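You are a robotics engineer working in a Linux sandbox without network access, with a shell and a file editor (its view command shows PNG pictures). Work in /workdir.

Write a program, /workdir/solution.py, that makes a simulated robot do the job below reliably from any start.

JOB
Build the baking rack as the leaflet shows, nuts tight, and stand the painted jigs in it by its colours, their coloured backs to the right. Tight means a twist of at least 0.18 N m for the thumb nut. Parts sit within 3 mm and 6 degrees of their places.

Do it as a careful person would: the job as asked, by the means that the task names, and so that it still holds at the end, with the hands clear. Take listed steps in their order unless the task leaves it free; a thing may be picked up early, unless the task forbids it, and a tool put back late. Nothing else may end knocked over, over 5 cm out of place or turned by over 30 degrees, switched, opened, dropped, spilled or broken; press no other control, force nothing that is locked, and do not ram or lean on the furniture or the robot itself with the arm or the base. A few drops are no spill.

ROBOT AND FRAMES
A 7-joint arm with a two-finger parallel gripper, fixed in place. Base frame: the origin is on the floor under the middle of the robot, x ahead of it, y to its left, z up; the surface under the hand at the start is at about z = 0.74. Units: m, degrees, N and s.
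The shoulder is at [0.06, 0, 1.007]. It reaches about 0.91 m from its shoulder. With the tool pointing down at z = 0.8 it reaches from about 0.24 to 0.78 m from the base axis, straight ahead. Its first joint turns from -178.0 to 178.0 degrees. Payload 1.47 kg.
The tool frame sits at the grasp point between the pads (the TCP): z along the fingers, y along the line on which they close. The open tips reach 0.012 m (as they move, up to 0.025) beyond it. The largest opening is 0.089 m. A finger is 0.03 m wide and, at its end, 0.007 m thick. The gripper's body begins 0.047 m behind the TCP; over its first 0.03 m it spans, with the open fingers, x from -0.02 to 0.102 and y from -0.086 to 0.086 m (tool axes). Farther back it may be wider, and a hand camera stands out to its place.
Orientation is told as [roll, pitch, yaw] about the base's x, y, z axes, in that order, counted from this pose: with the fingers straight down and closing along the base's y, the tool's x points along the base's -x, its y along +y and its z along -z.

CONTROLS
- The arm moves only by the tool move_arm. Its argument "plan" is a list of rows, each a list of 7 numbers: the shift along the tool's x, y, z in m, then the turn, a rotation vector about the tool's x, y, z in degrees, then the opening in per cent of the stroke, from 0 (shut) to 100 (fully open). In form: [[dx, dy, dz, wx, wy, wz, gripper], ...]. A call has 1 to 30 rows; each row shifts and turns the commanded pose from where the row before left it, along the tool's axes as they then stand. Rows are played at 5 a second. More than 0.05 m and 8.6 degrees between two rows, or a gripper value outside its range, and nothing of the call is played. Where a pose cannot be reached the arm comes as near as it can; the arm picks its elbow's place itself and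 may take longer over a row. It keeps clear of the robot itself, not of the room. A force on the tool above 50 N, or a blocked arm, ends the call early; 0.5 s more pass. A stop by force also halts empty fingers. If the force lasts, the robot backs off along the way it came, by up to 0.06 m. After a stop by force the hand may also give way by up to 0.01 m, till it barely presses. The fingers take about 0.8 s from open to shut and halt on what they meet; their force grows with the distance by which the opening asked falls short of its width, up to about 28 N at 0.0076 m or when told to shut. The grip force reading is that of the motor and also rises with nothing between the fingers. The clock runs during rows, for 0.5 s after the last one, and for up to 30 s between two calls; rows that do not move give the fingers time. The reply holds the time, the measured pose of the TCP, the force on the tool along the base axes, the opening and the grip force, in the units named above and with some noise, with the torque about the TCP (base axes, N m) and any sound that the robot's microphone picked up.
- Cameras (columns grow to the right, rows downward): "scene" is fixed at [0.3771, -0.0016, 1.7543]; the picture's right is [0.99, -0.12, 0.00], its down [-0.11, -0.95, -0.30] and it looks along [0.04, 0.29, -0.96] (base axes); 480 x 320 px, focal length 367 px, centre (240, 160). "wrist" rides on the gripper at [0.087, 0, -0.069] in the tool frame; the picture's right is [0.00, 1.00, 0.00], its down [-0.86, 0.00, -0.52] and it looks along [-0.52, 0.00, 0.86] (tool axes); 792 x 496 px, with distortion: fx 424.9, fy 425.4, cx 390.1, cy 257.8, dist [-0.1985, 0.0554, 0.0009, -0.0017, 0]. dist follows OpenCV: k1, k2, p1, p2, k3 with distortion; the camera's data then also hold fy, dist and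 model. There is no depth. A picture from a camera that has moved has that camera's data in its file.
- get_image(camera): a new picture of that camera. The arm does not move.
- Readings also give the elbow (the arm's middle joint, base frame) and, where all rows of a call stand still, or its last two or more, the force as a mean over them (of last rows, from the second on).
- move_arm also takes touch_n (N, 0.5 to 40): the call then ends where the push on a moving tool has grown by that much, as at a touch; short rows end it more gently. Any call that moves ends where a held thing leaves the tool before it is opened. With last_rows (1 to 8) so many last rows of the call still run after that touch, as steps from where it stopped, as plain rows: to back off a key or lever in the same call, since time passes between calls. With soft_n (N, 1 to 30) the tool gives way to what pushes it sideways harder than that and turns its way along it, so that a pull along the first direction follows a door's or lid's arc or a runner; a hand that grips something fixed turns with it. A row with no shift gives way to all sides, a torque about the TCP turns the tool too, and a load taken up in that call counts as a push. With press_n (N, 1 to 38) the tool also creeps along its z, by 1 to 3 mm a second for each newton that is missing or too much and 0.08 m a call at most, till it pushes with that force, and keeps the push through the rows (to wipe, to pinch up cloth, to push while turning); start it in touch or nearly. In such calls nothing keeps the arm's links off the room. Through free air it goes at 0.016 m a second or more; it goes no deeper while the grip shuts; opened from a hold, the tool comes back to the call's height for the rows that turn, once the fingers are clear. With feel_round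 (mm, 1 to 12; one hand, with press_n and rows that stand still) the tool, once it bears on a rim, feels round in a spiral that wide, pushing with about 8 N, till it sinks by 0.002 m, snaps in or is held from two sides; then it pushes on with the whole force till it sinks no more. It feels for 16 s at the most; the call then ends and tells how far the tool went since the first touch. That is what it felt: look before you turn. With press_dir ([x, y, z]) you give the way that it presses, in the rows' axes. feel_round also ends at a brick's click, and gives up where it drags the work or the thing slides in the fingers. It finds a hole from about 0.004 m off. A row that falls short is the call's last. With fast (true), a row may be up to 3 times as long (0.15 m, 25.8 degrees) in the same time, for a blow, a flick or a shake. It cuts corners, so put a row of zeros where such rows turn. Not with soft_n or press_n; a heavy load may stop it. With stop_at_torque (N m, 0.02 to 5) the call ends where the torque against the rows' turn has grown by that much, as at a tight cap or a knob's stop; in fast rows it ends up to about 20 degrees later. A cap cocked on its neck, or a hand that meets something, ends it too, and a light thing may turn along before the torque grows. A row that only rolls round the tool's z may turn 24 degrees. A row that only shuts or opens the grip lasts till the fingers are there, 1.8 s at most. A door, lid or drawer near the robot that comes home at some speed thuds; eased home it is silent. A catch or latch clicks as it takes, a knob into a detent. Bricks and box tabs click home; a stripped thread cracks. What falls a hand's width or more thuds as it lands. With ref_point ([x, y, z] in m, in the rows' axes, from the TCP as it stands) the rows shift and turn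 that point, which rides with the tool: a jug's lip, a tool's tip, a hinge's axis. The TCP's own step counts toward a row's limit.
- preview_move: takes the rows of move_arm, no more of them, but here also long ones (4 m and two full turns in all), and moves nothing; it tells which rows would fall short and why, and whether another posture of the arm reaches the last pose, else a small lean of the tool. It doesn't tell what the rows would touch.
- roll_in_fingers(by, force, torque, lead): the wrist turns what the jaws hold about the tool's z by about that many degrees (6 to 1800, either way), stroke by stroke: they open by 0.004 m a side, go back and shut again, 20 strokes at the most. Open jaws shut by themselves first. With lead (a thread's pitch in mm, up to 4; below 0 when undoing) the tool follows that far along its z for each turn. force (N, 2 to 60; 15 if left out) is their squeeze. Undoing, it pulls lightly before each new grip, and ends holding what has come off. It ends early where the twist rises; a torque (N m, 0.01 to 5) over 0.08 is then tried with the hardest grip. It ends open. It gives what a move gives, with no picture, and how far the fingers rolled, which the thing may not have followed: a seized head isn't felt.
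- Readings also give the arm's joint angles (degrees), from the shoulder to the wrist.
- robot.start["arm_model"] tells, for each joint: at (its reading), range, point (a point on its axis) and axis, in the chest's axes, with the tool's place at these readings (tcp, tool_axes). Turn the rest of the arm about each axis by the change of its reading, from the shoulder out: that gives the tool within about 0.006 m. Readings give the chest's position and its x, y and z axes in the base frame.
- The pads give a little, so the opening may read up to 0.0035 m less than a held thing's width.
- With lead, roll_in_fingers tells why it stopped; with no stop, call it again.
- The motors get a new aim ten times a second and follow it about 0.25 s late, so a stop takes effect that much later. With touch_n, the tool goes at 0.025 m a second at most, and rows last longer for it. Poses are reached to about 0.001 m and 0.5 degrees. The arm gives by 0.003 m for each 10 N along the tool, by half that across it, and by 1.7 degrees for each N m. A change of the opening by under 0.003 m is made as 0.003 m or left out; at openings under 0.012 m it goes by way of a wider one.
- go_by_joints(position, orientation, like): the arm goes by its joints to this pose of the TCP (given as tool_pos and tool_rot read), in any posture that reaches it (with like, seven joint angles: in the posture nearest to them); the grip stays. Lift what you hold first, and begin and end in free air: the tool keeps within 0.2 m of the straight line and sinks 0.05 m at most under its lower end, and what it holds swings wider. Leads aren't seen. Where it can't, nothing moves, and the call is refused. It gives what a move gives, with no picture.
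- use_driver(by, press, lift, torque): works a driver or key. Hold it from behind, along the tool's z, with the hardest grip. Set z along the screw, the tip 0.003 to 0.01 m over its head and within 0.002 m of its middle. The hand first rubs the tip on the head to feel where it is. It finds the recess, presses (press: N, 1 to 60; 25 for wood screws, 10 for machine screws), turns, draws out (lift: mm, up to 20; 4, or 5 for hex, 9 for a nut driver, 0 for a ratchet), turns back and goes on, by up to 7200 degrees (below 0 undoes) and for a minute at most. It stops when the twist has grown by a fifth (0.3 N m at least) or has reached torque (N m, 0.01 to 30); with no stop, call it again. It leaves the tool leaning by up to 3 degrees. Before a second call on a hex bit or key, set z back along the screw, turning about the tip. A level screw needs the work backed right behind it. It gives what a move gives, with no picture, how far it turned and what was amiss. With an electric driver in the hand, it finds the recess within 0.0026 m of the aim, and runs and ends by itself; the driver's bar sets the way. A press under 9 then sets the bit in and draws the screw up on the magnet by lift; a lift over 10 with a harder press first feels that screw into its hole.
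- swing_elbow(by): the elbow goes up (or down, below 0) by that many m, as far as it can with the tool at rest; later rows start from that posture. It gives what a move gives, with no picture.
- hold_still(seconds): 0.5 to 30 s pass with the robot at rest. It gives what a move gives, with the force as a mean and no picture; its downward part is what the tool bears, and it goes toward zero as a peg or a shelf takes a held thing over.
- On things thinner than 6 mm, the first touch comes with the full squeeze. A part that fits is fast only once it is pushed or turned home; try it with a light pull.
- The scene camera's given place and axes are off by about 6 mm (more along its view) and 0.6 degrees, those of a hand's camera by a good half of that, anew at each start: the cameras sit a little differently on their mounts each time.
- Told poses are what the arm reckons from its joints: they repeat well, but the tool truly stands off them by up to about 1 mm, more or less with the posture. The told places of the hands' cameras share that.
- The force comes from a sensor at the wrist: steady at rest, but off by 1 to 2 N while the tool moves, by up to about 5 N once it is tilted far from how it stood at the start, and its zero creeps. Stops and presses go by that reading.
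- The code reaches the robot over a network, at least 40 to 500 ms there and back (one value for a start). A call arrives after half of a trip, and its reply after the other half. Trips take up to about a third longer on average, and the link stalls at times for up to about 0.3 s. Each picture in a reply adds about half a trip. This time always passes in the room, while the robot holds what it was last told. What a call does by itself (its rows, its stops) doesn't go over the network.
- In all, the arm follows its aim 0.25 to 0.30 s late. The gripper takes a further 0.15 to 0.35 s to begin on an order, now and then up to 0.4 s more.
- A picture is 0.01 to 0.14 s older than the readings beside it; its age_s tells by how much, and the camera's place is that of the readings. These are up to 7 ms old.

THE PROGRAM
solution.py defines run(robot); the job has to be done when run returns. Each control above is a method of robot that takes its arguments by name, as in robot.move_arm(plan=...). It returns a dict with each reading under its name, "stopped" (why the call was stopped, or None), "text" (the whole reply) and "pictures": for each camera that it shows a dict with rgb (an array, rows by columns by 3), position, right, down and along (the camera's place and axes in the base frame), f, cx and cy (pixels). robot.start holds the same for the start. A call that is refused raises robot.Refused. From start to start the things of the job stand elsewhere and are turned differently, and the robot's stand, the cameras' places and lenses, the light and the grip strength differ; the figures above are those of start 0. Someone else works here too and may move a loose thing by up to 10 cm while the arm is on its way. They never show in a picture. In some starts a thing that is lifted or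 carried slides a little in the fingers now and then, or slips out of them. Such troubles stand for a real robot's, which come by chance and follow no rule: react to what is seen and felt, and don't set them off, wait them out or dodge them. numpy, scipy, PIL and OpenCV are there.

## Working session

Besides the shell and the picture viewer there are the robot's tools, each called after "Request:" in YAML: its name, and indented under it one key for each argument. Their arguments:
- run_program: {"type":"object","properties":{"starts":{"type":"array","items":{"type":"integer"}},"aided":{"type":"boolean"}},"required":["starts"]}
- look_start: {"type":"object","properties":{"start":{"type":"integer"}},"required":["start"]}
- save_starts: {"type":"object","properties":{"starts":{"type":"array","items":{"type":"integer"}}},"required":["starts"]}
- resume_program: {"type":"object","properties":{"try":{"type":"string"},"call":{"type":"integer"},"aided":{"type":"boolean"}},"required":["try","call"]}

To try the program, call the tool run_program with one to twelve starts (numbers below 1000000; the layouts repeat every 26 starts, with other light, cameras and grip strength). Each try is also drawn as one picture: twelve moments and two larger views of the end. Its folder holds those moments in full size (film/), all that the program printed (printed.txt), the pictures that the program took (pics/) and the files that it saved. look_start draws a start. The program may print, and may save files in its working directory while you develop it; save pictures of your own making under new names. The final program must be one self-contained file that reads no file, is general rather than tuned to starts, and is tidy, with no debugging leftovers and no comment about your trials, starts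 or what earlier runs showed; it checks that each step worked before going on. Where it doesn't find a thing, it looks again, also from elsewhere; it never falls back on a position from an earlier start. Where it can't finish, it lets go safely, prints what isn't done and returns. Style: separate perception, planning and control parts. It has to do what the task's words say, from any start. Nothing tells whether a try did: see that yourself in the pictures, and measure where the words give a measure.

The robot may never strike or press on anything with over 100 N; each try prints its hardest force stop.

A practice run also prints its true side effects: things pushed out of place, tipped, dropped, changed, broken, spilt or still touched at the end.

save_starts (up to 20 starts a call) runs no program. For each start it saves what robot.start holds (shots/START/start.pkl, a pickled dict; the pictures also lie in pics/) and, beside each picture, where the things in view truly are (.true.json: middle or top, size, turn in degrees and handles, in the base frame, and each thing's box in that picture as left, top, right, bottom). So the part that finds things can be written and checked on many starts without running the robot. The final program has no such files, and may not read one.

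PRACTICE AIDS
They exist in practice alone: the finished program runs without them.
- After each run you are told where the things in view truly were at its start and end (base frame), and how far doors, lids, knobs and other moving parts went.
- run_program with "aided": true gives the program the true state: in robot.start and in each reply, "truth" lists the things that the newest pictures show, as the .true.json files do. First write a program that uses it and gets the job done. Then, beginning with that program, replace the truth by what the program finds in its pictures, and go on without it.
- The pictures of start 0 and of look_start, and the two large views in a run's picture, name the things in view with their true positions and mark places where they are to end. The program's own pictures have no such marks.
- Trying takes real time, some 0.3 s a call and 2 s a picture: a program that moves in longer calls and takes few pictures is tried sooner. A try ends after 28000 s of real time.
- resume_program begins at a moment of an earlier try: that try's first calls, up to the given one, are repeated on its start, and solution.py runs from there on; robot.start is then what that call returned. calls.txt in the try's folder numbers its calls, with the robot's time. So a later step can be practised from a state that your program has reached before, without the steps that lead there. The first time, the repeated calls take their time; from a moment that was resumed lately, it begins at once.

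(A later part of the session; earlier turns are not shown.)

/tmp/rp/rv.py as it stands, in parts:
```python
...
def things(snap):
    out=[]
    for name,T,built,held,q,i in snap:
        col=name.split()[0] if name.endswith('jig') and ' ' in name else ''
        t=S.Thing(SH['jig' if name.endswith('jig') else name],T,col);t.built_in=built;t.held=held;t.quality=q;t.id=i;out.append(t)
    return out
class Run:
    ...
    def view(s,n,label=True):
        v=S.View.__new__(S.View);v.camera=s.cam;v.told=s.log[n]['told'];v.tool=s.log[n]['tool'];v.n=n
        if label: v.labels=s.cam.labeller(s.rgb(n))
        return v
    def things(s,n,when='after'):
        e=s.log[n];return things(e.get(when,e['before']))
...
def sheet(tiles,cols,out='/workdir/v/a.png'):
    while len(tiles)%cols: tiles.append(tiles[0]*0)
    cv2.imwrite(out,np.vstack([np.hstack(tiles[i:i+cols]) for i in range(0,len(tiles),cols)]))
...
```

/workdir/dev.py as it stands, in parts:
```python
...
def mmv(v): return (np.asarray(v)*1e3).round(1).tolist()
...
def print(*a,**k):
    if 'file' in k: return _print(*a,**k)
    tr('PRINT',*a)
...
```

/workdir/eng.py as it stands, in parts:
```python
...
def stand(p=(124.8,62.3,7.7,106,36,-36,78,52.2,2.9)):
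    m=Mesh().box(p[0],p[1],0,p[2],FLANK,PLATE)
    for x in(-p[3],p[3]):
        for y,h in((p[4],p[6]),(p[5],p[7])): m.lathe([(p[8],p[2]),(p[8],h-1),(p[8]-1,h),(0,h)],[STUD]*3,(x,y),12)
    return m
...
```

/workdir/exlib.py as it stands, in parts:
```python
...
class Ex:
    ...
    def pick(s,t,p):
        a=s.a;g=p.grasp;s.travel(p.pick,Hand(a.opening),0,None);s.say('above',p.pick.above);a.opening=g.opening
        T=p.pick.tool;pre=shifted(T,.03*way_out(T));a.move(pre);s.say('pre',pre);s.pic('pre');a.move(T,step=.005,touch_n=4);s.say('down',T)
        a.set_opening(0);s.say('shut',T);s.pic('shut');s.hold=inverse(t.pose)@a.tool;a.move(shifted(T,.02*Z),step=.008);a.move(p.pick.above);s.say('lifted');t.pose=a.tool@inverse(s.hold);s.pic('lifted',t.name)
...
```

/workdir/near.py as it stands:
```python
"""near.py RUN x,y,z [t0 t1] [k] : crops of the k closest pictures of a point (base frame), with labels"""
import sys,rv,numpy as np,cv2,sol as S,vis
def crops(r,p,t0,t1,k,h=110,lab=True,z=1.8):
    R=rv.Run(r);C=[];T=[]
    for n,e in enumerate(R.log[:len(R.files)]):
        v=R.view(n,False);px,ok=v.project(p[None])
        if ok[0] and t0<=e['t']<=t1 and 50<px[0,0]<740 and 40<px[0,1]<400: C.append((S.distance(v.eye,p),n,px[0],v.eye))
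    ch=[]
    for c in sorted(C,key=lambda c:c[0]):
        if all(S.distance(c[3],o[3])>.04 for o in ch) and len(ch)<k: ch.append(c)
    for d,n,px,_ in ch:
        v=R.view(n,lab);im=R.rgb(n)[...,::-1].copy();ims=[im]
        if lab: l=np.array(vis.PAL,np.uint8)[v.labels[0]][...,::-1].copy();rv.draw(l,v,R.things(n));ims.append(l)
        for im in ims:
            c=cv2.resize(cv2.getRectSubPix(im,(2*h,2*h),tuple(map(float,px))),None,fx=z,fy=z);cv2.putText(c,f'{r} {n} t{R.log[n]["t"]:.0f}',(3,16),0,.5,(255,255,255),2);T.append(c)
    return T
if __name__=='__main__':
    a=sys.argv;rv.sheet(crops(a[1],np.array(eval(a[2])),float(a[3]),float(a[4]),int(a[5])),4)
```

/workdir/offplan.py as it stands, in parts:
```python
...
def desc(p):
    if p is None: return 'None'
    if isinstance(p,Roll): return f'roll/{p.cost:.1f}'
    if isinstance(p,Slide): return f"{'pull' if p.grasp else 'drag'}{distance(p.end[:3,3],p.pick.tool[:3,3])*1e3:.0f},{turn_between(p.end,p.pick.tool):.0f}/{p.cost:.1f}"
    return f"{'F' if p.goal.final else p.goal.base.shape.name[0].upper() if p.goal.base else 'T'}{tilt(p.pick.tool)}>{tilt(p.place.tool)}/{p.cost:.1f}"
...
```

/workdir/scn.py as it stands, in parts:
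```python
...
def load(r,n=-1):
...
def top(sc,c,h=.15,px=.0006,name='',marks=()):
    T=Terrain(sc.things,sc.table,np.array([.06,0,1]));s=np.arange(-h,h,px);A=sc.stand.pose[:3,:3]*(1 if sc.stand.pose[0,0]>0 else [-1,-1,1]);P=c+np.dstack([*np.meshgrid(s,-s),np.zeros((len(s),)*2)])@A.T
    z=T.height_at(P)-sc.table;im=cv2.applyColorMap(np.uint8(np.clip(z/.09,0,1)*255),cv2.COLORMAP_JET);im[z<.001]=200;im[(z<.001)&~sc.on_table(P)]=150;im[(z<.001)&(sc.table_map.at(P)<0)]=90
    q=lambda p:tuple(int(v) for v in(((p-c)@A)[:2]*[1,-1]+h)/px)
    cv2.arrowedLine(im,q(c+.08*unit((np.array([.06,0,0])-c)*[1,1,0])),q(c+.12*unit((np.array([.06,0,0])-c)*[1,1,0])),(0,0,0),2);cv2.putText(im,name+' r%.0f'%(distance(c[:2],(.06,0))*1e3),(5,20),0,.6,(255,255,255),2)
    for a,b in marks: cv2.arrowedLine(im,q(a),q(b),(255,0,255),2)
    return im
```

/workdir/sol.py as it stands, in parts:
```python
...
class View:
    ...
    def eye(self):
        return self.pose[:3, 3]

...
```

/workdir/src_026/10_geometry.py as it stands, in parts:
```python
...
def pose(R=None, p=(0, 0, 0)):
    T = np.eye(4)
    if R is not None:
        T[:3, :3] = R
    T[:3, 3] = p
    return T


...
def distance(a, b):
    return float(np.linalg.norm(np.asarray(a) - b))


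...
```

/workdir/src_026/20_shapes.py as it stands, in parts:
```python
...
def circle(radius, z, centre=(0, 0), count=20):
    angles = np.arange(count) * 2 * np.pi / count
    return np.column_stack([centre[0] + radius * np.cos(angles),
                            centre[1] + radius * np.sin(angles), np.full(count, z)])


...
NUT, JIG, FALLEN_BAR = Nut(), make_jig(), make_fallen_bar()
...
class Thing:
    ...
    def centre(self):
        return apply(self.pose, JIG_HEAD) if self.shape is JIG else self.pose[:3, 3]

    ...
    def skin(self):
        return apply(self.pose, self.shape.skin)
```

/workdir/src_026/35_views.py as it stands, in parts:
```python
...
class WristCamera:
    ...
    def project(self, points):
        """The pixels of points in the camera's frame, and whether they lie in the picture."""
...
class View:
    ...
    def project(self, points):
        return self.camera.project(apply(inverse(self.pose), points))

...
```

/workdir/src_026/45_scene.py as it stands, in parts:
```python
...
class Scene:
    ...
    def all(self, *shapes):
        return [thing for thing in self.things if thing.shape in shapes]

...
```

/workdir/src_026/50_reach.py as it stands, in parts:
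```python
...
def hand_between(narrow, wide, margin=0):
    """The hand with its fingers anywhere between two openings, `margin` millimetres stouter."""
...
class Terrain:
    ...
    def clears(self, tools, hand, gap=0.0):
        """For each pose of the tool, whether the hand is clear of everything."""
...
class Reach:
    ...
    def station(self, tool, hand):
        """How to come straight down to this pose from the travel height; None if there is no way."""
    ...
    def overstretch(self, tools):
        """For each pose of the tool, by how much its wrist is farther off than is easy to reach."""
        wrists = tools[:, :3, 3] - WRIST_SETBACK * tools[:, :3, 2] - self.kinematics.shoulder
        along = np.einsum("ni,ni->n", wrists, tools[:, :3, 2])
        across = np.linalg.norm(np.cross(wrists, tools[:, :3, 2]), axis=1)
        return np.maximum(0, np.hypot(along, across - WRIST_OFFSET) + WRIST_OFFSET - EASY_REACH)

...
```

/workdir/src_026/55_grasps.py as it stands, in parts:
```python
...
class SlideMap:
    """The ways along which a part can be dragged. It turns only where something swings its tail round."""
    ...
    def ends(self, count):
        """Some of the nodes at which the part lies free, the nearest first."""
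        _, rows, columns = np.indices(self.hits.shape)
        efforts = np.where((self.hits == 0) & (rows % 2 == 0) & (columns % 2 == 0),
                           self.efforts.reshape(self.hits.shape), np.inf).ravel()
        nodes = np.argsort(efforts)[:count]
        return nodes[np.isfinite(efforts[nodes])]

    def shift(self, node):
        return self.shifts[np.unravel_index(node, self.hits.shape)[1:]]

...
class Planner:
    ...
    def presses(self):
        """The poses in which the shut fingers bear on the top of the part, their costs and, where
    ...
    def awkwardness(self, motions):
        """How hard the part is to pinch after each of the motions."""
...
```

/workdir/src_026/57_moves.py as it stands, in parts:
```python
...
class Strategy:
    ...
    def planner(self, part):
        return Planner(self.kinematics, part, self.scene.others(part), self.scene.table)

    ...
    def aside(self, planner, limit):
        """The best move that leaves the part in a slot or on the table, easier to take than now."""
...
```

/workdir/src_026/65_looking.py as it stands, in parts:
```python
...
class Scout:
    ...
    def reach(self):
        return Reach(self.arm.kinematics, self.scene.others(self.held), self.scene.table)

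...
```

View /workdir/v/a.png

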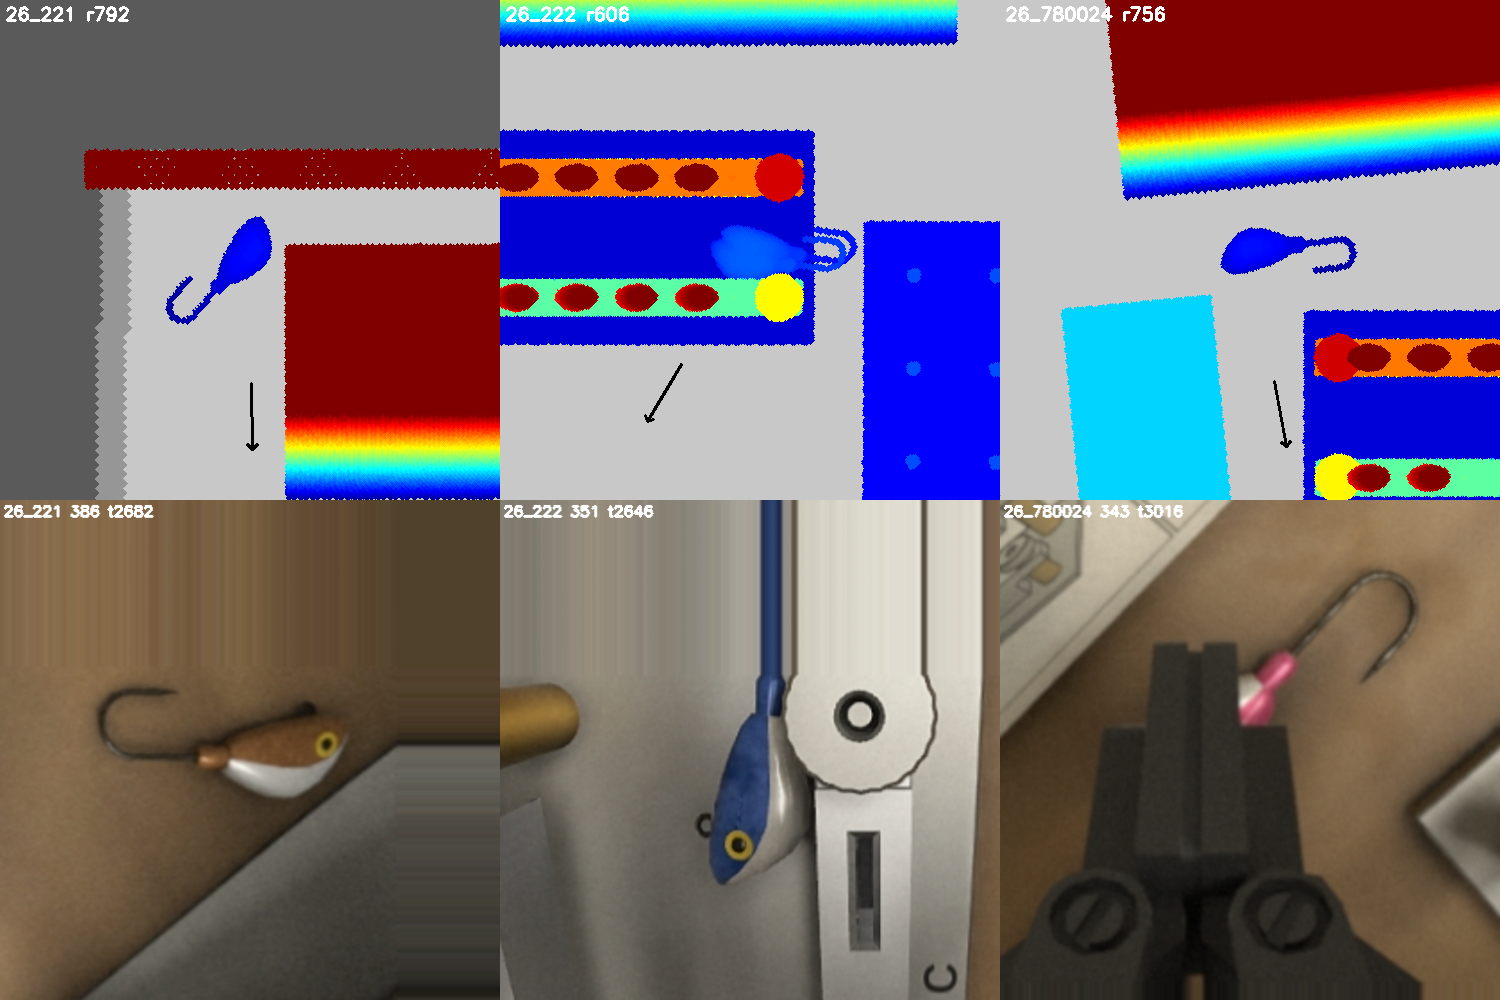

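```bash
cd /workdir; sed -n 215,310p src/50_reach.py; grep -E "PLAN|!!" runs/022_start117/trace.txt | tail -8 | cut -c1-140;  grep -n "def drag" -A24 src/70_worker.py
```

```text
                if self.links_clear(way[1:]) and all(np.abs(way[-1] - refused).max() > 12
                                                     for refused in self.kinematics.refused):
                    return Station(tool, shifted(tool, rise * Z), way[-1], cost)
        return None

    def overstretch(self, tools):
        """For each pose of the tool, by how much its wrist is farther off than is easy to reach."""
        wrists = tools[:, :3, 3] - WRIST_SETBACK * tools[:, :3, 2] - self.kinematics.shoulder
        along = np.einsum("ni,ni->n", wrists, tools[:, :3, 2])
        across = np.linalg.norm(np.cross(wrists, tools[:, :3, 2]), axis=1)
        return np.maximum(0, np.hypot(along, across - WRIST_OFFSET) + WRIST_OFFSET - EASY_REACH)

    def follows(self, station, end, hand):
        """Whether the arm can go on from a station to this pose, and up again."""
        rise = max(0.0, self.table + TRAVEL_HEIGHT - hand.lowest(end))
        way = [station.posture]
        for tool in (station.tool, blend(station.tool, end, 0.5), end, shifted(end, rise * Z)):
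            solved, valid = self.kinematics.solve(tool, way[-1:], 10)
            if not valid[0] or np.abs(solved[0] - way[-1]).max() > 60:
                return False
            way.append(solved[0])
        return self.links_clear(way[1:])

    def sweep_peak(self, start, end, hand):
        """How high the tool gets if all joints turn evenly between two postures; infinite if that is unsafe."""
        postures = np.linspace(start, end, int(np.abs(end - start).max() / 3) + 3)
        tools = self.kinematics.forward(postures)[0]
        gaps = self.terrain.gaps(tools, hand.rest, self.terrain.coarse)
        lows = np.array([hand.lowest(tool) for tool in tools])
        clear = (gaps.min() > min(0.03, gaps[0] - 0.004, gaps[-1] - 0.004)
                 and lows.min() > min(self.table + TRAVEL_HEIGHT, lows[0], lows[-1]) - 0.012
                 and self.links_clear(postures[1:-1]))
        return tools[:, 2, 3].max() if clear else np.inf

    def low_road(self, start, end, hand, count, extra):
        """Postures that keep the tool on a straight line, `extra` above the travel height."""
        first, last = self.kinematics.tool_at(start), self.kinematics.tool_at(end)
        way = []
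        for share in np.linspace(0, 1, count + 2)[1:-1]:
            seed = start + share * (end - start)
            tool = pose(self.kinematics.tool_at(seed)[:3, :3], blend(first, last, share)[:3, 3])
            tool = shifted(tool, (self.table + TRAVEL_HEIGHT + extra - hand.lowest(tool)) * Z)
            solved, valid = self.kinematics.solve(tool, [seed])
            way += list(solved[valid & (np.abs(solved - seed).max() < 50)])
        return way

    def detours(self, start, end, hand):
        """Lists of postures to pass between two others, the plainest and lowest first."""
        yield []
        for count, extra in ((1, 0.005), (1, 0.02), (2, 0.01), (4, 0.01)):
            yield self.low_road(start, end, hand, count, extra)
        lifts = []
        for posture in (start, end):
            tool = self.kinematics.tool_at(posture)
            inward = unit((self.kinematics.shoulder - tool[:3, 3]) * (1, 1, 0))
            inward *= np.clip(distance(tool[:2, 3], self.kinematics.shoulder[:2]) - 0.42, -0.05, 0.1)
            for up in (0.05, 0.13):
                solved, valid = self.kinematics.solve(shifted(tool, inward + up * Z), [posture])
                lifts.append(list(solved[valid]))
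        middle = (start + end) / 2
        middle[1:6] = (-5, 0, 100, 0, 80)
        bows = [list(np.linspace(start, end, count + 2)[1:-1] - (0, back, 0, 0, 0, 0, 0))
                for count, back in ((1, 10), (1, 22), (3, 18), (4, 32))]
        yield from (bows[0], lifts[0], lifts[2], bows[1], lifts[0] + lifts[2], lifts[1] + lifts[3], *bows[2:],
                    [middle], lifts[1] + bows[3] + lifts[3], lifts[1] + [middle] + lifts[3])

    def route(self, start, end, hand, leeway):
        """The postures to pass on the way to `end`, if possible no more than `leeway` higher up than
        the ends; None if no way is clear."""
        ceiling = self.kinematics.forward(np.array([start, end]))[0][:, 2, 3].max() + leeway
        lowest, best = np.inf, None
        for detour in self.detours(start, end, hand):
            way = [start, *detour, end]
            peak = max(self.sweep_peak(a, b, hand) for a, b in zip(way, way[1:]))
            if peak < lowest:
                lowest, best = peak, way[1:]
            if peak < ceiling:
                break
        return best

    def viewpoints(self, mount, target, span, headroom, blocks):
        """The stations from which the camera looks at the target, with the side that it is on."""
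        hand, found = hand_between(FULL_OPENING, FULL_OPENING), []
        for slant, cost in ((31, 0), (14, 0.5), (48, 1)):
            for azimuth in range(0, 360, 30):
                back = rot(Z, azimuth) @ rot(Y, slant) @ Z
                tool = pose(axes_from(-back, np.cross(back, Z)), target + span * back) @ inverse(mount)
                tool = shifted(tool, back / back[2] * max(0, self.table + headroom - hand.lowest(tool)))
                if self.terrain.clears(tool[None], hand, 0.02)[0]:
                    hidden = blocks.hide(apply(tool, mount[:3, 3]), target[None] + 5 * MM * Z)[0]
                    found += [(back, Station(tool, tool, posture, cost + effort + 4 * hidden))
                              for effort, posture in self.kinematics.postures(tool, (0,))[:1]
                              if self.links_clear([posture])]
            if sum(station.cost < 2.5 for _, station in found) >= 7:
                break
        return found
2643 241 PLAN 1 front jig 1 :: None
2662 242 PLAN 1 front jig 1 :: None
2692 247 PLAN 1 front jig 1 :: None
2709 248 PLAN 1 front jig 1 :: None
2727 250 PLAN 1 front jig 1 :: None
2757 255 PLAN 1 front jig 1 :: None
2773 257 PLAN 1 front jig 1 :: None
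2791 258 PLAN 1 front jig 1 :: None
115:    def drag(self, move):
116-        arm, part = self.arm, move.part
117-        tool = self.approach(move)
118-        arm.rest(3)
119-        press = {"press_n": max(1.0, self.DRAG_FORCE + arm.force[2]), "press_dir": (-arm.tool[2, :3]).tolist()}
120-        part.handled += 0.25
121-        if not self.lower(shifted(tool, -6 * MM * Z), 2, 0.014) or arm.tool[2, 3] > tool[2, 3] + 7 * MM:
122-            part.failed_picks.append(tool)
123-            raise Trouble(f"the fingers did not come to bear on the {part.name}")
124-        arm.rest(4, **press)
125-        before, shift = part.centre, move.end[:3, 3] - move.pick.tool[:3, 3]
126-        arm.move(shifted(arm.aim, shift), step=0.004, **press)
127-        part.pose, part.views = shifted(part.pose, (arm.tool[:3, 3] - tool[:3, 3]) * (1, 1, 0)), []
128-        self.rise()
129-        self.look_at(part.centre)
130-        if distance(part.centre, before) < 0.4 * np.linalg.norm(shift):
131-            part.failed_picks.append(tool)
132-
133-    def pull(self, move):
134-        arm, stand = self.arm, self.scene.stand
135-        stand.handled += 1
136-        self.grip(move)
137-        start = arm.tool
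138-        arm.move(move.end, step=0.003, touch_n=20)
139-        self.scene.move_large(stand, level(arm.tool @ inverse(start) @ stand.pose, stand.pose[2, 3]))
```

```bash
cd /workdir; python - <<'E'
import rv,cv2,numpy as np
a=cv2.imread('runs/026_start221/film.png');print(a.shape)
import glob
fs=sorted(glob.glob('runs/026_start221/film/*'));print(fs)
E
```

```text
(1000, 1280, 3)
['runs/026_start221/film/00_0s.png', 'runs/026_start221/film/01_54s.png', 'runs/026_start221/film/02_139s.png', 'runs/026_start221/film/03_225s.png', 'runs/026_start221/film/04_348s.png', 'runs/026_start221/film/05_589s.png', 'runs/026_start221/film/06_899s.png', 'runs/026_start221/film/07_1286s.png', 'runs/026_start221/film/08_1582s.png', 'runs/026_start221/film/09_1946s.png', 'runs/026_start221/film/10_2392s.png', 'runs/026_start221/film/11_2839s.png']
```

```bash
cd /workdir; python - <<'E'
from near import *
R=rv.Run('26_221');p=np.array([.6,.567,.745]);C=[]
for n,e in enumerate(R.log[:len(R.files)]):
    v=R.view(n,False);px,ok=v.project(p[None])
    if ok[0] and 150<px[0,0]<650 and 60<px[0,1]<330: C.append((S.distance(v.eye,p),n,v.eye))
ch=[]
for c in sorted(C,key=lambda c:c[0]):
    if all(S.distance(c[2],o[2])>.1 for o in ch) and len(ch)<3: ch.append(c)
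T=[]
for d,n,_ in ch:
    im=R.rgb(n)[...,::-1].copy();v=R.view(n,False);L=[t for t in R.things(n) if t.shape is S.LEAFLET][0]
    px,ok=v.project(L.skin[::5])
    for x,y in px[ok]: cv2.circle(im,(int(x),int(y)),1,(0,255,0),-1)
    T.append(im)
T.append(cv2.resize(cv2.imread('runs/026_start221/film/11_2839s.png'),(792,496)))
rv.sheet(T,2)
E
```

```text
(no output)
```

View /workdir/v/a.png

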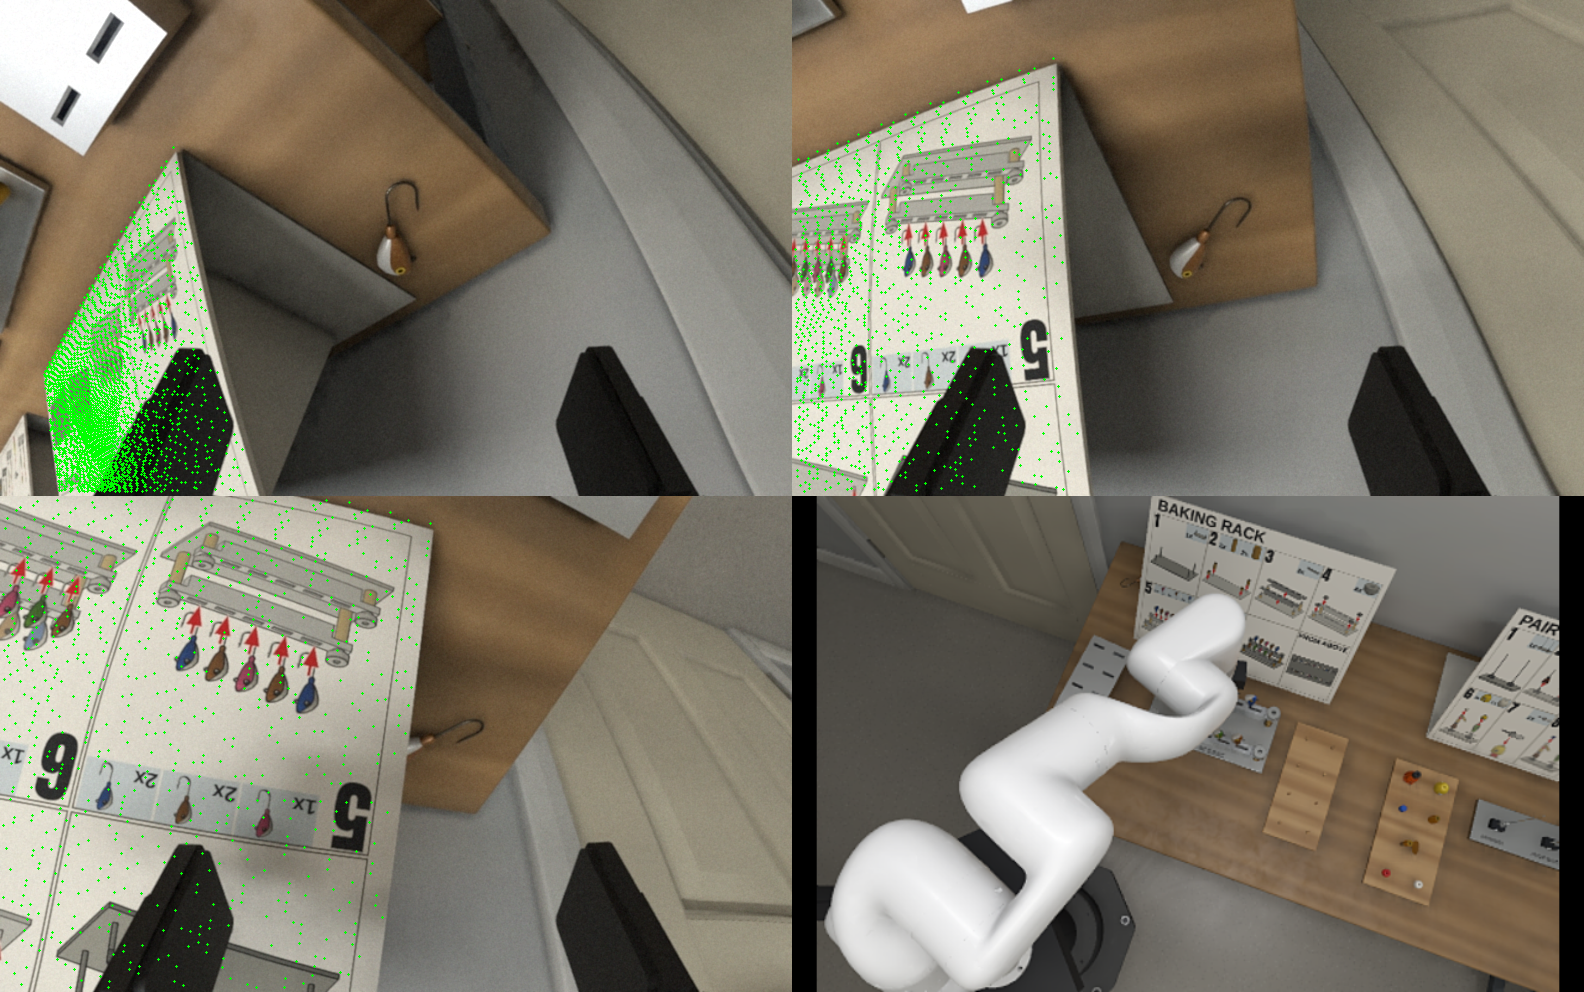

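```bash
cd /workdir; cat > dd.py <<'E'
from scn import *
def diag(r,n=-1,k=0):
    R,sc,st=load(r,n);js=[t for t in sc.all(JIG) if t.centre[2]<.76];p=max(js,key=lambda t:t.quality) if k==0 else js[k-1]
    for t in js:
        if t is not p and distance(t.centre,p.centre)<.02: sc.things.remove(t)
    P=st.planner(p);pr,c,e=P.presses();ov=P.reach.overstretch(pr)<.02;cl=P.terrain.clears(pr,hand_between(0,0));u=ov&cl
    print(r,n,'grasps',len(P.grasps),'presses',len(pr),'reach',ov.sum(),'clear',cl.sum(),'both',u.sum(),'stations',sum(bool(P.reach.station(t,hand_between(0,0))) for t in pr[u][:30]))
    im=top(sc,p.centre,.19,name=r)
    if u.any():
        sm=np.vstack([pr[u][::u.sum()//12+1],pr[::7]]);sl=SlideMap(p,P.terrain,sc.on_table,functools.partial(P.workable,sm));ends=sl.ends(1500);print('  ends',len(ends),'start hits',sl.hits.flat[sl.start],'reached',np.isfinite(sl.efforts).sum())
        if len(ends):
            here,*there=P.awkwardness(np.array([np.eye(4),*map(sl.motion,ends)]));print('  awk here %.1f best %.1f'%(here,min(there)),'tot %.1f'%min(there+sl.efforts[ends]))
            A=sc.stand.pose[:3,:3]*(1 if sc.stand.pose[0,0]>0 else [-1,-1,1])
            for nd,a in sorted(zip(ends,there),key=lambda x:-x[1]):
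                q=((sl.shift(nd)@A)[:2]*[1,-1]+.19)/.0006;cv2.circle(im,tuple(q.astype(int).tolist()),4,(0,int(255*max(0,1-a/10)),int(255*min(1,a/10))),-1)
    t0=time.time();m=st.aside(P,99);print('  move',OP.desc(m),'%.1fs'%(time.time()-t0), mmv((m.end-m.pick.tool)[:3,3]@sc.stand.pose[:3,:3]) if isinstance(m,Slide) else '');return im
if __name__=='__main__': sheet([diag(*a.split(':')[:1],*map(int,a.split(':')[1:])) for a in sys.argv[1:]],2)
E
grep -n -B3 "pink jig@\[-233.5\|pink jig@\[-182.0\|pink jig@\[-270.7" runs/026_start780024/trace.txt | grep see | cut -c1-150;  grep -n -B3 "blue jig@\[-10.6" runs/026_start222/trace.txt | cut -c1-150; python dd.py 26_221 26_222 26_780024
```

```text
310-2201 214     see [180, 181] stand q0.40
314-2217 220     see [183] stand q0.85
316-2238 222     see [184, 185] stand q0.56 ~pink jig[-1.8, -2.2, 1.3]q0.53
319-2254 227     see [187] stand q0.70
321-2278 228     see [188, 189] stand q0.43 ~pink jig[0.1, 1.7, -1.6]q0.66
316-2071 235   seat True [0.5, -0.3, 1.5] [-0.3, 0.1, 0.5]
317-2082 237     see [198, 199] stand q0.63
318-2082 237   result [-16.1, 35.6, 104.3] q0.24 misfit 0.13
319:2082 242 PLAN 1 rear jig 1 :: blue jig@[-10.6, -12.7, 13.9] up0.02 q0.24 drag99/15.9
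26_221 -1 grasps 0 presses 648 reach 48 clear 1 both 0 stations 0
  move None 0.1s 
26_222 -1 grasps 0 presses 648 reach 592 clear 0 both 0 stations 0
  move None 0.1s 
26_780024 -1 grasps 42 presses 648 reach 82 clear 273 both 17 stations 17
  ends 1500 start hits 0 reached 7676
  awk here 11.4 best 1.5 tot 5.9
  move drag27,0/13.7 3.9s [-8.2, -25.6, 0.0]
```

```bash
cd /workdir; for d in runs/02[0236]_*; do grep -A14 -E '!!.*slipped' $d/trace.txt | awk -v d=${d#runs/} '/!!.*slipped/{if(s)print s; s=d" t"$1" "$8" "$9; f=1;next} f&&/PLAN/{sub(/.*:: /,"");sub(/ pad.*/,"");sub(/\(\(.*/,"");s=s" => "$0;f=0} END{if(s)print s}'; done | cut -c1-120; tail -2 train5.log; cat lab3.log | tail -5
```

```text
020_start59 t601 slipped out => None
020_start60 t820 slipped out => nut@[230.2, -153.2, 7.9] up1.00 q0.66 F1>1/-0.1 
020_start60 t1890 jig slipped => pink jig@[23.4, -114.2, 6.7] up0.00 q1.00 H30>59/6.3 
020_start63 t502 slipped out => bar@[-6.1, -141.4, 0.5] up1.00 q0.62 F1>1/0.1 
020_start63 t2226 jig slipped => bronze jig@[-76.2, -167.0, 6.9] up0.00 q1.00 H15>74/6.2 
020_start63 t2560 jig slipped => bronze jig@[-353.0, -101.7, 12.1] up0.09 q1.00 H26>59/4.5 
020_start63 t3137 jig slipped => bronze jig@[-101.3, -38.7, 79.7] up0.99 q1.00 F15>11/0.5 
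020_start72 t178 spacer slipped => long spacer@[245.1, 63.7, 25.1] up1.00 q1.00 F30>30/0.4 
020_start72 t2696 jig slipped => bronze jig@[-262.2, 52.3, 4.7] up0.04 q1.00 H28>59/6.8 
020_start72 t2946 jig slipped => pink jig@[-199.3, -70.9, 64.4] up0.99 q1.00 H15>15/4.0 
020_start74 t335 jig slipped => blue jig@[-161.4, 67.8, 6.1] up0.03 q1.00 drag20/15.8
023_start136 t187 spacer slipped => long spacer@[-152.0, 54.5, 24.8] up1.00 q0.88 F1>1/-0.1 
023_start136 t306 spacer slipped => long spacer@[-245.2, 71.0, 36.0] up1.00 q0.92 F1>1/-0.1 
023_start137 t2553 jig slipped => pink jig@[-130.9, -51.4, 11.1] up0.23 q0.29 drag39/9.6
023_start141 t213 jig slipped => short spacer@[128.3, -176.2, 12.2] up1.00 q0.82 F1>1/-0.1 
023_start141 t636 slipped out => bar@[-23.9, -191.3, 0.4] up1.00 q0.96 F1>1/0.1 
023_start142 t184 spacer slipped => blue jig@[-143.1, -105.6, 6.6] up-0.03 q0.37 drag57/15.7
023_start142 t2460 jig slipped => bronze jig@[-276.5, -34.1, 6.9] up0.04 q0.66 drag30/9.3
023_start142 t2734 jig slipped => pink jig@[-177.0, 47.9, 67.3] up0.99 q0.40 F1>3/0.1 
026_start208 t288 spacer slipped => long spacer@[268.3, 26.4, 25.2] up1.00 q0.84 F1>1/-0.2 
026_start208 t1638 jig slipped => bronze jig@[-216.6, -94.9, 67.5] up0.99 q0.60 F1>3/0.2 
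026_start209 t386 slipped out => bar@[26.5, -241.8, 0.0] up1.00 q0.94 F1>1/0.3 
026_start209 t669 slipped out => nut@[237.0, -227.1, 7.4] up1.00 q0.78 F1>1/0.6 
026_start212 t349 slipped out => bar@[12.4, -262.7, 0.3] up1.00 q0.90 F1>1/0.1 
026_start212 t2022 jig slipped => pink jig@[-258.9, -254.4, 6.3] up0.03 q0.80 H43>44/6.3 
026_start213 t435 spacer slipped => long spacer@[282.9, 25.4, 25.0] up1.00 q0.93 F15>15/0.0 
026_start218 t117 jig slipped => pink jig@[-141.7, 90.8, 6.3] up-0.01 q0.71 T31>35/11.4 
026_start222 t984 slipped out => nut@[-27.5, -170.6, 7.6] up1.00 q0.84 F1>1/-0.0 
026_start222 t1304 slipped out => nut@[54.8, -167.5, 7.7] up-1.00 q0.62 T60>15/10.3 
026_start222 t1917 jig slipped => pink jig@[54.6, -115.2, 6.1] up-0.01 q0.75 S15>74/6.6 
026_start222 t2941 jig slipped => pink jig@[-269.6, -158.5, 6.0] up-0.01 q0.70 drag30/10.0
026_start222 t3419 jig slipped => bronze jig@[61.6, -178.9, 6.2] up0.00 q0.76 H30>59/4.9 
78072 0.72 0.5605 2.02
84477 0.76 0.5441 3.0
   /025_start24 [0.585, 0.408, 0.757] 90 6 0.68 0.52 [-0.63  0.5   0.    0.25]
25_24 61 26 26
   025_start137 [0.614, 0.381, 0.757] 90 6 0.69 0.54 [-0.13  -1.    -0.62  -0.435]
25_21 74 44 43
25_137 76 34 25
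```

```bash
cd /workdir; cat src/70_worker.py | sed -n '1,114p;140,307p'
```

```text
# ======================================================================================
# Control: handling the parts
# ======================================================================================

def unmoved(part, planned, leniency):
    """Whether the part is near enough to the pose for which a move was planned."""
    turned = (turn_between(part.pose, planned) / 1.5 if part.shape is JIG
              else turn_between(part.pose, planned) * 4 if part.shape in BARS
              else angle_between(part.pose[:3, 2], planned[:3, 2]))
    return distance(part.centre, replace(part, pose=planned).centre) < 3 * MM * leniency and turned < 8 * leniency


class Worker(Scout):
    """Carries out single moves. Each one ends with the hand empty and at the travel height."""

    NUT_TORQUE = 0.28         # N m, well over the 0.18 that counts as tight
    THREAD_PITCH = 1.0        # in millimetres
    DRAG_FORCE = 4.5
    STUD_PROBES = [(0, 0), (0, 1.8), (0, -1.8), (1.8, 0), (-1.8, 0), (1.8, 1.8), (-1.8, -1.8)]    # in millimetres
    SLOT_PROBES = [(0, across) for across in (0, 2.2, -2.2, 4.4, -4.4, 6.6, -6.6)]

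    def lower(self, tool, force=5.0, slowly=0.006, via=(), step=0.002):
        """Goes to the pose, feeling for a touch and slowly at the end. Tells how far it stopped short."""
        arm = self.arm
        if distance(arm.aim[:3, 3], tool[:3, 3]) > slowly + 2 * MM:
            back = unit((arm.aim, *via)[-1][:3, 3] - tool[:3, 3])
            arm.move(*via, shifted(tool, slowly * back), step=0.015, touch_n=max(force, 6))
        else:
            arm.stopped = None
        if slowly and not arm.stopped:
            arm.move(tool, step=step, touch_n=force)
        self.check_hold()
        short = distance(arm.tool[:3, 3], tool[:3, 3])
        return short if arm.stopped or short > 2.5 * MM else 0.0

    def check_hold(self):
        if self.held and self.arm.width < 6 * MM:
            raise Trouble(f"the {self.held.name} slipped out of the fingers")

    def approach(self, move):
        """Brings the fingers to just over the part. Gives the tool's pose as the newest pictures have it."""
        arm, scene, part, station = self.arm, self.scene, move.part, move.pick
        planned = part.pose
        if arm.opening < FULL_OPENING:
            arm.set_opening(FULL_OPENING)
        self.travel(station, self.reach())
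        self.confirm(move, planned)
        arm.set_opening(station.opening)
        over = shifted(station.tool, 0.025 * way_out(station.tool) + 0.012 * Z)
        if self.lower(over, slowly=0):
            part.failed_picks.append(station.tool)
            raise Trouble(f"something is in the way of the {part.name}")
        self.confirm(move, planned)
        anchor = JIG_HEAD if part.shape is JIG else inverse(planned)[:3] @ station.tool @ (0, 0, 0.015, 1)
        shift = apply(part.pose, anchor) - apply(planned, anchor)
        turn = rotvec(part.pose[:3, :3] @ planned[:3, :3].T)[2] * (abs(planned[2, 2]) < 0.9 or part.shape in BARS)
        swivel = pose(p=apply(planned, anchor)) @ pose(rot(Z, np.degrees(turn))) @ pose(p=-apply(planned, anchor))
        return shifted(swivel @ station.tool, shift * (1, 1, 0) + max(shift[2], 0) * Z)

    def confirm(self, move, planned):
        """Takes a picture and raises Stale if the plan no longer fits what it shows."""
        part, scene = move.part, self.scene
        changed = scene.update([self.picture()])
        hand = hand_between(move.grasp.width if move.grasp else 0, move.pick.opening)
        crowded = changed and not Terrain(scene.others(part), scene.table, scene.robot).clears(
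            move.pick.tool[None], hand, -MM)[0]
        if (part not in scene.things or not unmoved(part, planned, 1 + part.doubts / 2)
                or (crowded and part.doubts < 4) or (part.quality < 0.15 and part.doubts < 2 and not part.built_in)):
            part.doubts += 1
            raise Stale(planned[:3, 3])

    def grip(self, move):
        arm, part = self.arm, move.part
        tool = self.approach(move)
        if self.lower(tool, 4, via=[shifted(tool, 0.025 * way_out(tool))]) > 3.5 * MM:
            part.failed_picks.append(tool)
            raise Trouble(f"the fingers met something beside the {part.name}")
        arm.set_opening(0)
        if abs(arm.width - move.grasp.width) > (5 if part.shape is JIG else 3.5) * MM:
            part.failed_picks.append(tool)
            if arm.width < 6 * MM and len(part.failed_picks) > 1:
                self.scene.things.remove(part)
            arm.set_opening(move.pick.opening)
            raise Trouble(f"the fingers missed the {part.name}")
        part.doubts, part.failed_picks = 0, part.failed_picks[-1:]
        off = (inverse(tool) @ arm.tool)[:3, 3] * (1, 0, 1)
        return move.grasp.carried @ pose(p=off)

    def let_go(self, opening):
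        arm = self.arm
        arm.set_opening(opening)
        if self.held:
            self.held.pose, self.held.views = arm.tool @ inverse(self.hold), []
        self.held = None
        arm.move(shifted(arm.aim, 0.03 * way_out(arm.aim)), step=0.008)
        self.rise()

    def carry_out(self, move):
        if isinstance(move, Transfer):
            self.transfer(move)
        elif isinstance(move, Tightening):
            self.grip(move)
            self.tighten(move.part, move.goal.pose)
            self.let_go(self.arm.opening)
            self.look_at(move.part.centre, span=0.17)
        elif isinstance(move, Roll):
            self.roll(move)
        elif move.grasp:
            self.pull(move)
        else:
            self.drag(move)

    # ---- sliding

        self.let_go(move.pick.opening)
        self.look_at(stand.centre, span=0.3)

    def roll(self, move):
        arm, bar = self.arm, move.part
        self.grip(move)
        rolling = arm.tool @ inverse(move.rolling[0]) @ move.rolling
        arm.move(*rolling[1:], step=0.003, touch_n=15)
        arm.set_opening(move.pick.opening)
        arm.move(arm.aim @ pose(p=-Roll.RETREAT * Z), step=0.002)
        self.rise()
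        self.scene.things.remove(bar)
        self.look_at(bar.centre, 3, 0.27)

    # ---- carrying

    def transfer(self, move):
        arm, part = self.arm, move.part
        self.hold = self.grip(move)
        self.held = part
        part.handled += 1
        arm.move(shifted(arm.aim, 0.03 * Z), step=0.005, touch_n=12)
        self.check_hold()
        if arm.stopped:
            part.failed_picks.append(move.pick.tool)
            self.let_go(move.pick.opening)
            raise Trouble(f"the {part.name} is caught on something")
        part.idle_runs = 0
        self.rise()
        self.look_at_held()
        if not self.deliver(move.grasp.width, [move.goal], move.choices):
            print(f"the {part.name} would not go into its place")
            self.recover()
            raise Stale(move.goal.pose[:3, 3])
        self.look_at(part.centre, span=0.17)

    def look_at_held(self):
        self.check_hold()
        view = self.picture()
        self.hold, self.held.quality = find_hold(view, self.held.shape, self.hold)
        self.held.pose = view.tool @ inverse(self.hold)
        self.scene.update([view], self.held)

    def deliver(self, width, *choices):
        """Takes the held part to the best goal that the first workable choice offers and leaves it.
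        Tells whether that worked."""
        part, refusals = self.held, 0
        choices += ([replace(goal, offset=shifted(goal.offset, 3 * MM * Z)) for goal in choices[-1] if not goal.base],)
        for _ in range(4):
            planner = Planner(self.arm.kinematics, part, self.scene.others(part), self.scene.table)
            grasp = Grasp(self.hold, width)
            placings = (planner.placing(grasp, goals) for goals in choices)
            goal, station = next(filter(None, placings), (None, None))
            if goal is None or refusals > (0 if part.shape is JIG and goal.base else 1):
                break
            try:
                self.travel(station, planner.reach)
            except NoWay:
                continue
            self.check_hold()
            if not self.lower(shifted(station.tool, (goal.depth + 0.014) * Z), slowly=0):
                self.look_at_held()
                tool = goal.pose @ self.hold
                if distance(tool[:3, 3], station.tool[:3, 3]) < 5 * MM and turn_between(tool, station.tool) < 10:
                    if self.seat(goal, tool):
                        self.leave_at(goal, station.opening)
                        return True
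                    refusals += 1
            self.rise()
            self.look_at_held()
        return False

    def leave_at(self, goal, opening):
        part = self.held
        if goal.final and part.shape is NUT:
            self.tighten(part, goal.pose)
        self.let_go(max(opening, self.arm.opening))
        if goal.base:
            part.pose = goal.pose @ goal.settling

    def seat(self, goal, tool):
        """Lowers the held part to its goal. Tells whether it may be let go."""
        if goal.base is None:
            return self.lower(shifted(tool, -MM * Z), 3) < 8 * MM
        if self.held.shape is JIG:
            return self.into_slot(goal, tool)
        if self.held.shape is NUT:
            return any(self.probe(goal, tool, spot, THREAD_START - 3 * MM, (THREAD_START + goal.depth) / 2, 2.5)
                       for spot in self.STUD_PROBES)
        return self.onto_studs(goal, tool)

    @staticmethod
    def over(goal, tool, spot, height):
        return shifted(tool, goal.pose[:3, :3] @ (spot[0] * MM, spot[1] * MM, 0) * (1, 1, 0) + height * Z)

    def probe(self, goal, tool, spot, lowest, entered, force):
        """Feels for the way in at a spot beside the aim. Tells whether the part came lower than `entered`."""
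        arm, clear = self.arm, self.over(goal, tool, spot, goal.depth + 3 * MM)
        arm.move(shifted(arm.aim, (clear[2, 3] - arm.aim[2, 3]) * Z), clear, step=0.005, touch_n=8)
        self.lower(self.over(goal, tool, spot, lowest), force, goal.depth + 3 * MM, step=0.0012)
        return arm.tool[2, 3] - tool[2, 3] < entered

    def into_slot(self, goal, tool):
        """Feels across a slot for its mouth and, where the hook begins to go in, pushes it home."""
        spots, sidesteps = list(self.SLOT_PROBES), 2
        while spots:
            spot = spots.pop(0)
            if self.probe(goal, tool, spot, goal.depth - 10 * MM, goal.depth - 2.5 * MM, 3.5):
                if self.lower(self.over(goal, tool, spot, 6 * MM), 7, goal.depth) < 3 * MM:
                    self.lower(self.over(goal, tool, spot, 0), 4, goal.depth)
                    return True
                if spot[0] == 0 and sidesteps:
                    spots, sidesteps = [(3.5, spot[1]), (-3.5, spot[1]), *spots], sidesteps - 1
        return False

    def onto_studs(self, goal, tool):
        """Lowers a spacer or a bar over its studs, and feels round wherever it hangs."""
        arm = self.arm
        down = {"press_n": 5, "press_dir": (-tool[2, :3]).tolist()}
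        arm.move(shifted(tool, (goal.depth + 4 * MM) * Z), step=0.005, touch_n=5)
        for height in (goal.depth - 7 * MM, min(goal.depth - 7 * MM, 0.5 * MM)):
            if self.lower(shifted(arm.aim, (tool[2, 3] + height - arm.aim[2, 3]) * Z), 5, 0.012) > 2.5 * MM:
                arm.rest(3, **down)
                if arm.tool[2, 3] - tool[2, 3] > max(height + MM, 3 * MM):
                    arm.rest(3, feel_round=3, **down)
                self.check_hold()
            if arm.tool[2, 3] - tool[2, 3] > goal.depth - 4.5 * MM:
                return False
            if arm.tool[2, 3] - tool[2, 3] < 2 * MM:
                break
        return True

    def tighten(self, nut, seat):
        """Runs the nut down its stud until it takes the torque. The hand is round the nut."""
        arm = self.arm
        square = pose(axes_from(-Z, arm.tool[:3, 0]), (*seat[:2, 3], arm.tool[2, 3]))
        if distance(square[:3, 3], arm.tool[:3, 3]) > 2.5 * MM or turn_between(square, arm.tool) > 2.5:
            arm.set_opening((NUT_WIDTH + 9) * MM)
            arm.move(square, step=0.002)
            arm.set_opening(0)
        arm.rest(3, press_n=4)
        self.held = None
        for _ in range(4):
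            arm.call("roll_in_fingers", by=1080, force=15, torque=self.NUT_TORQUE, lead=self.THREAD_PITCH)
            arm.opening = arm.width
            if arm.stopped or arm.tool[2, 3] < square[2, 3] - THREAD_START - 2.5 * MM:
                break
        nut.tight = "torque asked for" in (arm.stopped or "")
        nut.pose, nut.views, nut.idle_runs = seat, [], nut.idle_runs + (not nut.tight)

    def recover(self):
        """After a mishap: sets down what the hand holds, clears off and looks at what is where."""
        arm, scene = self.arm, self.scene
        spot = np.append(arm.tool[:2, 3], scene.table)
        if self.held and arm.width > 6 * MM:
            part = self.held
            self.rise()
            self.held.pose = arm.tool @ inverse(self.hold)
            planner = Planner(arm.kinematics, part, scene.others(part), scene.table)
            if not self.deliver(round(arm.width, 3), table_goals(scene, planner)):
                self.lower(shifted(arm.aim, (scene.table - self.hand().lowest(arm.aim)) * Z), 3)
                self.let_go(arm.width + 9 * MM)
            spot = part.centre
        elif self.held:
            scene.things.remove(self.held)
            self.held = None
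        self.rise()
        self.look_at(spot, 3, 0.25)
```

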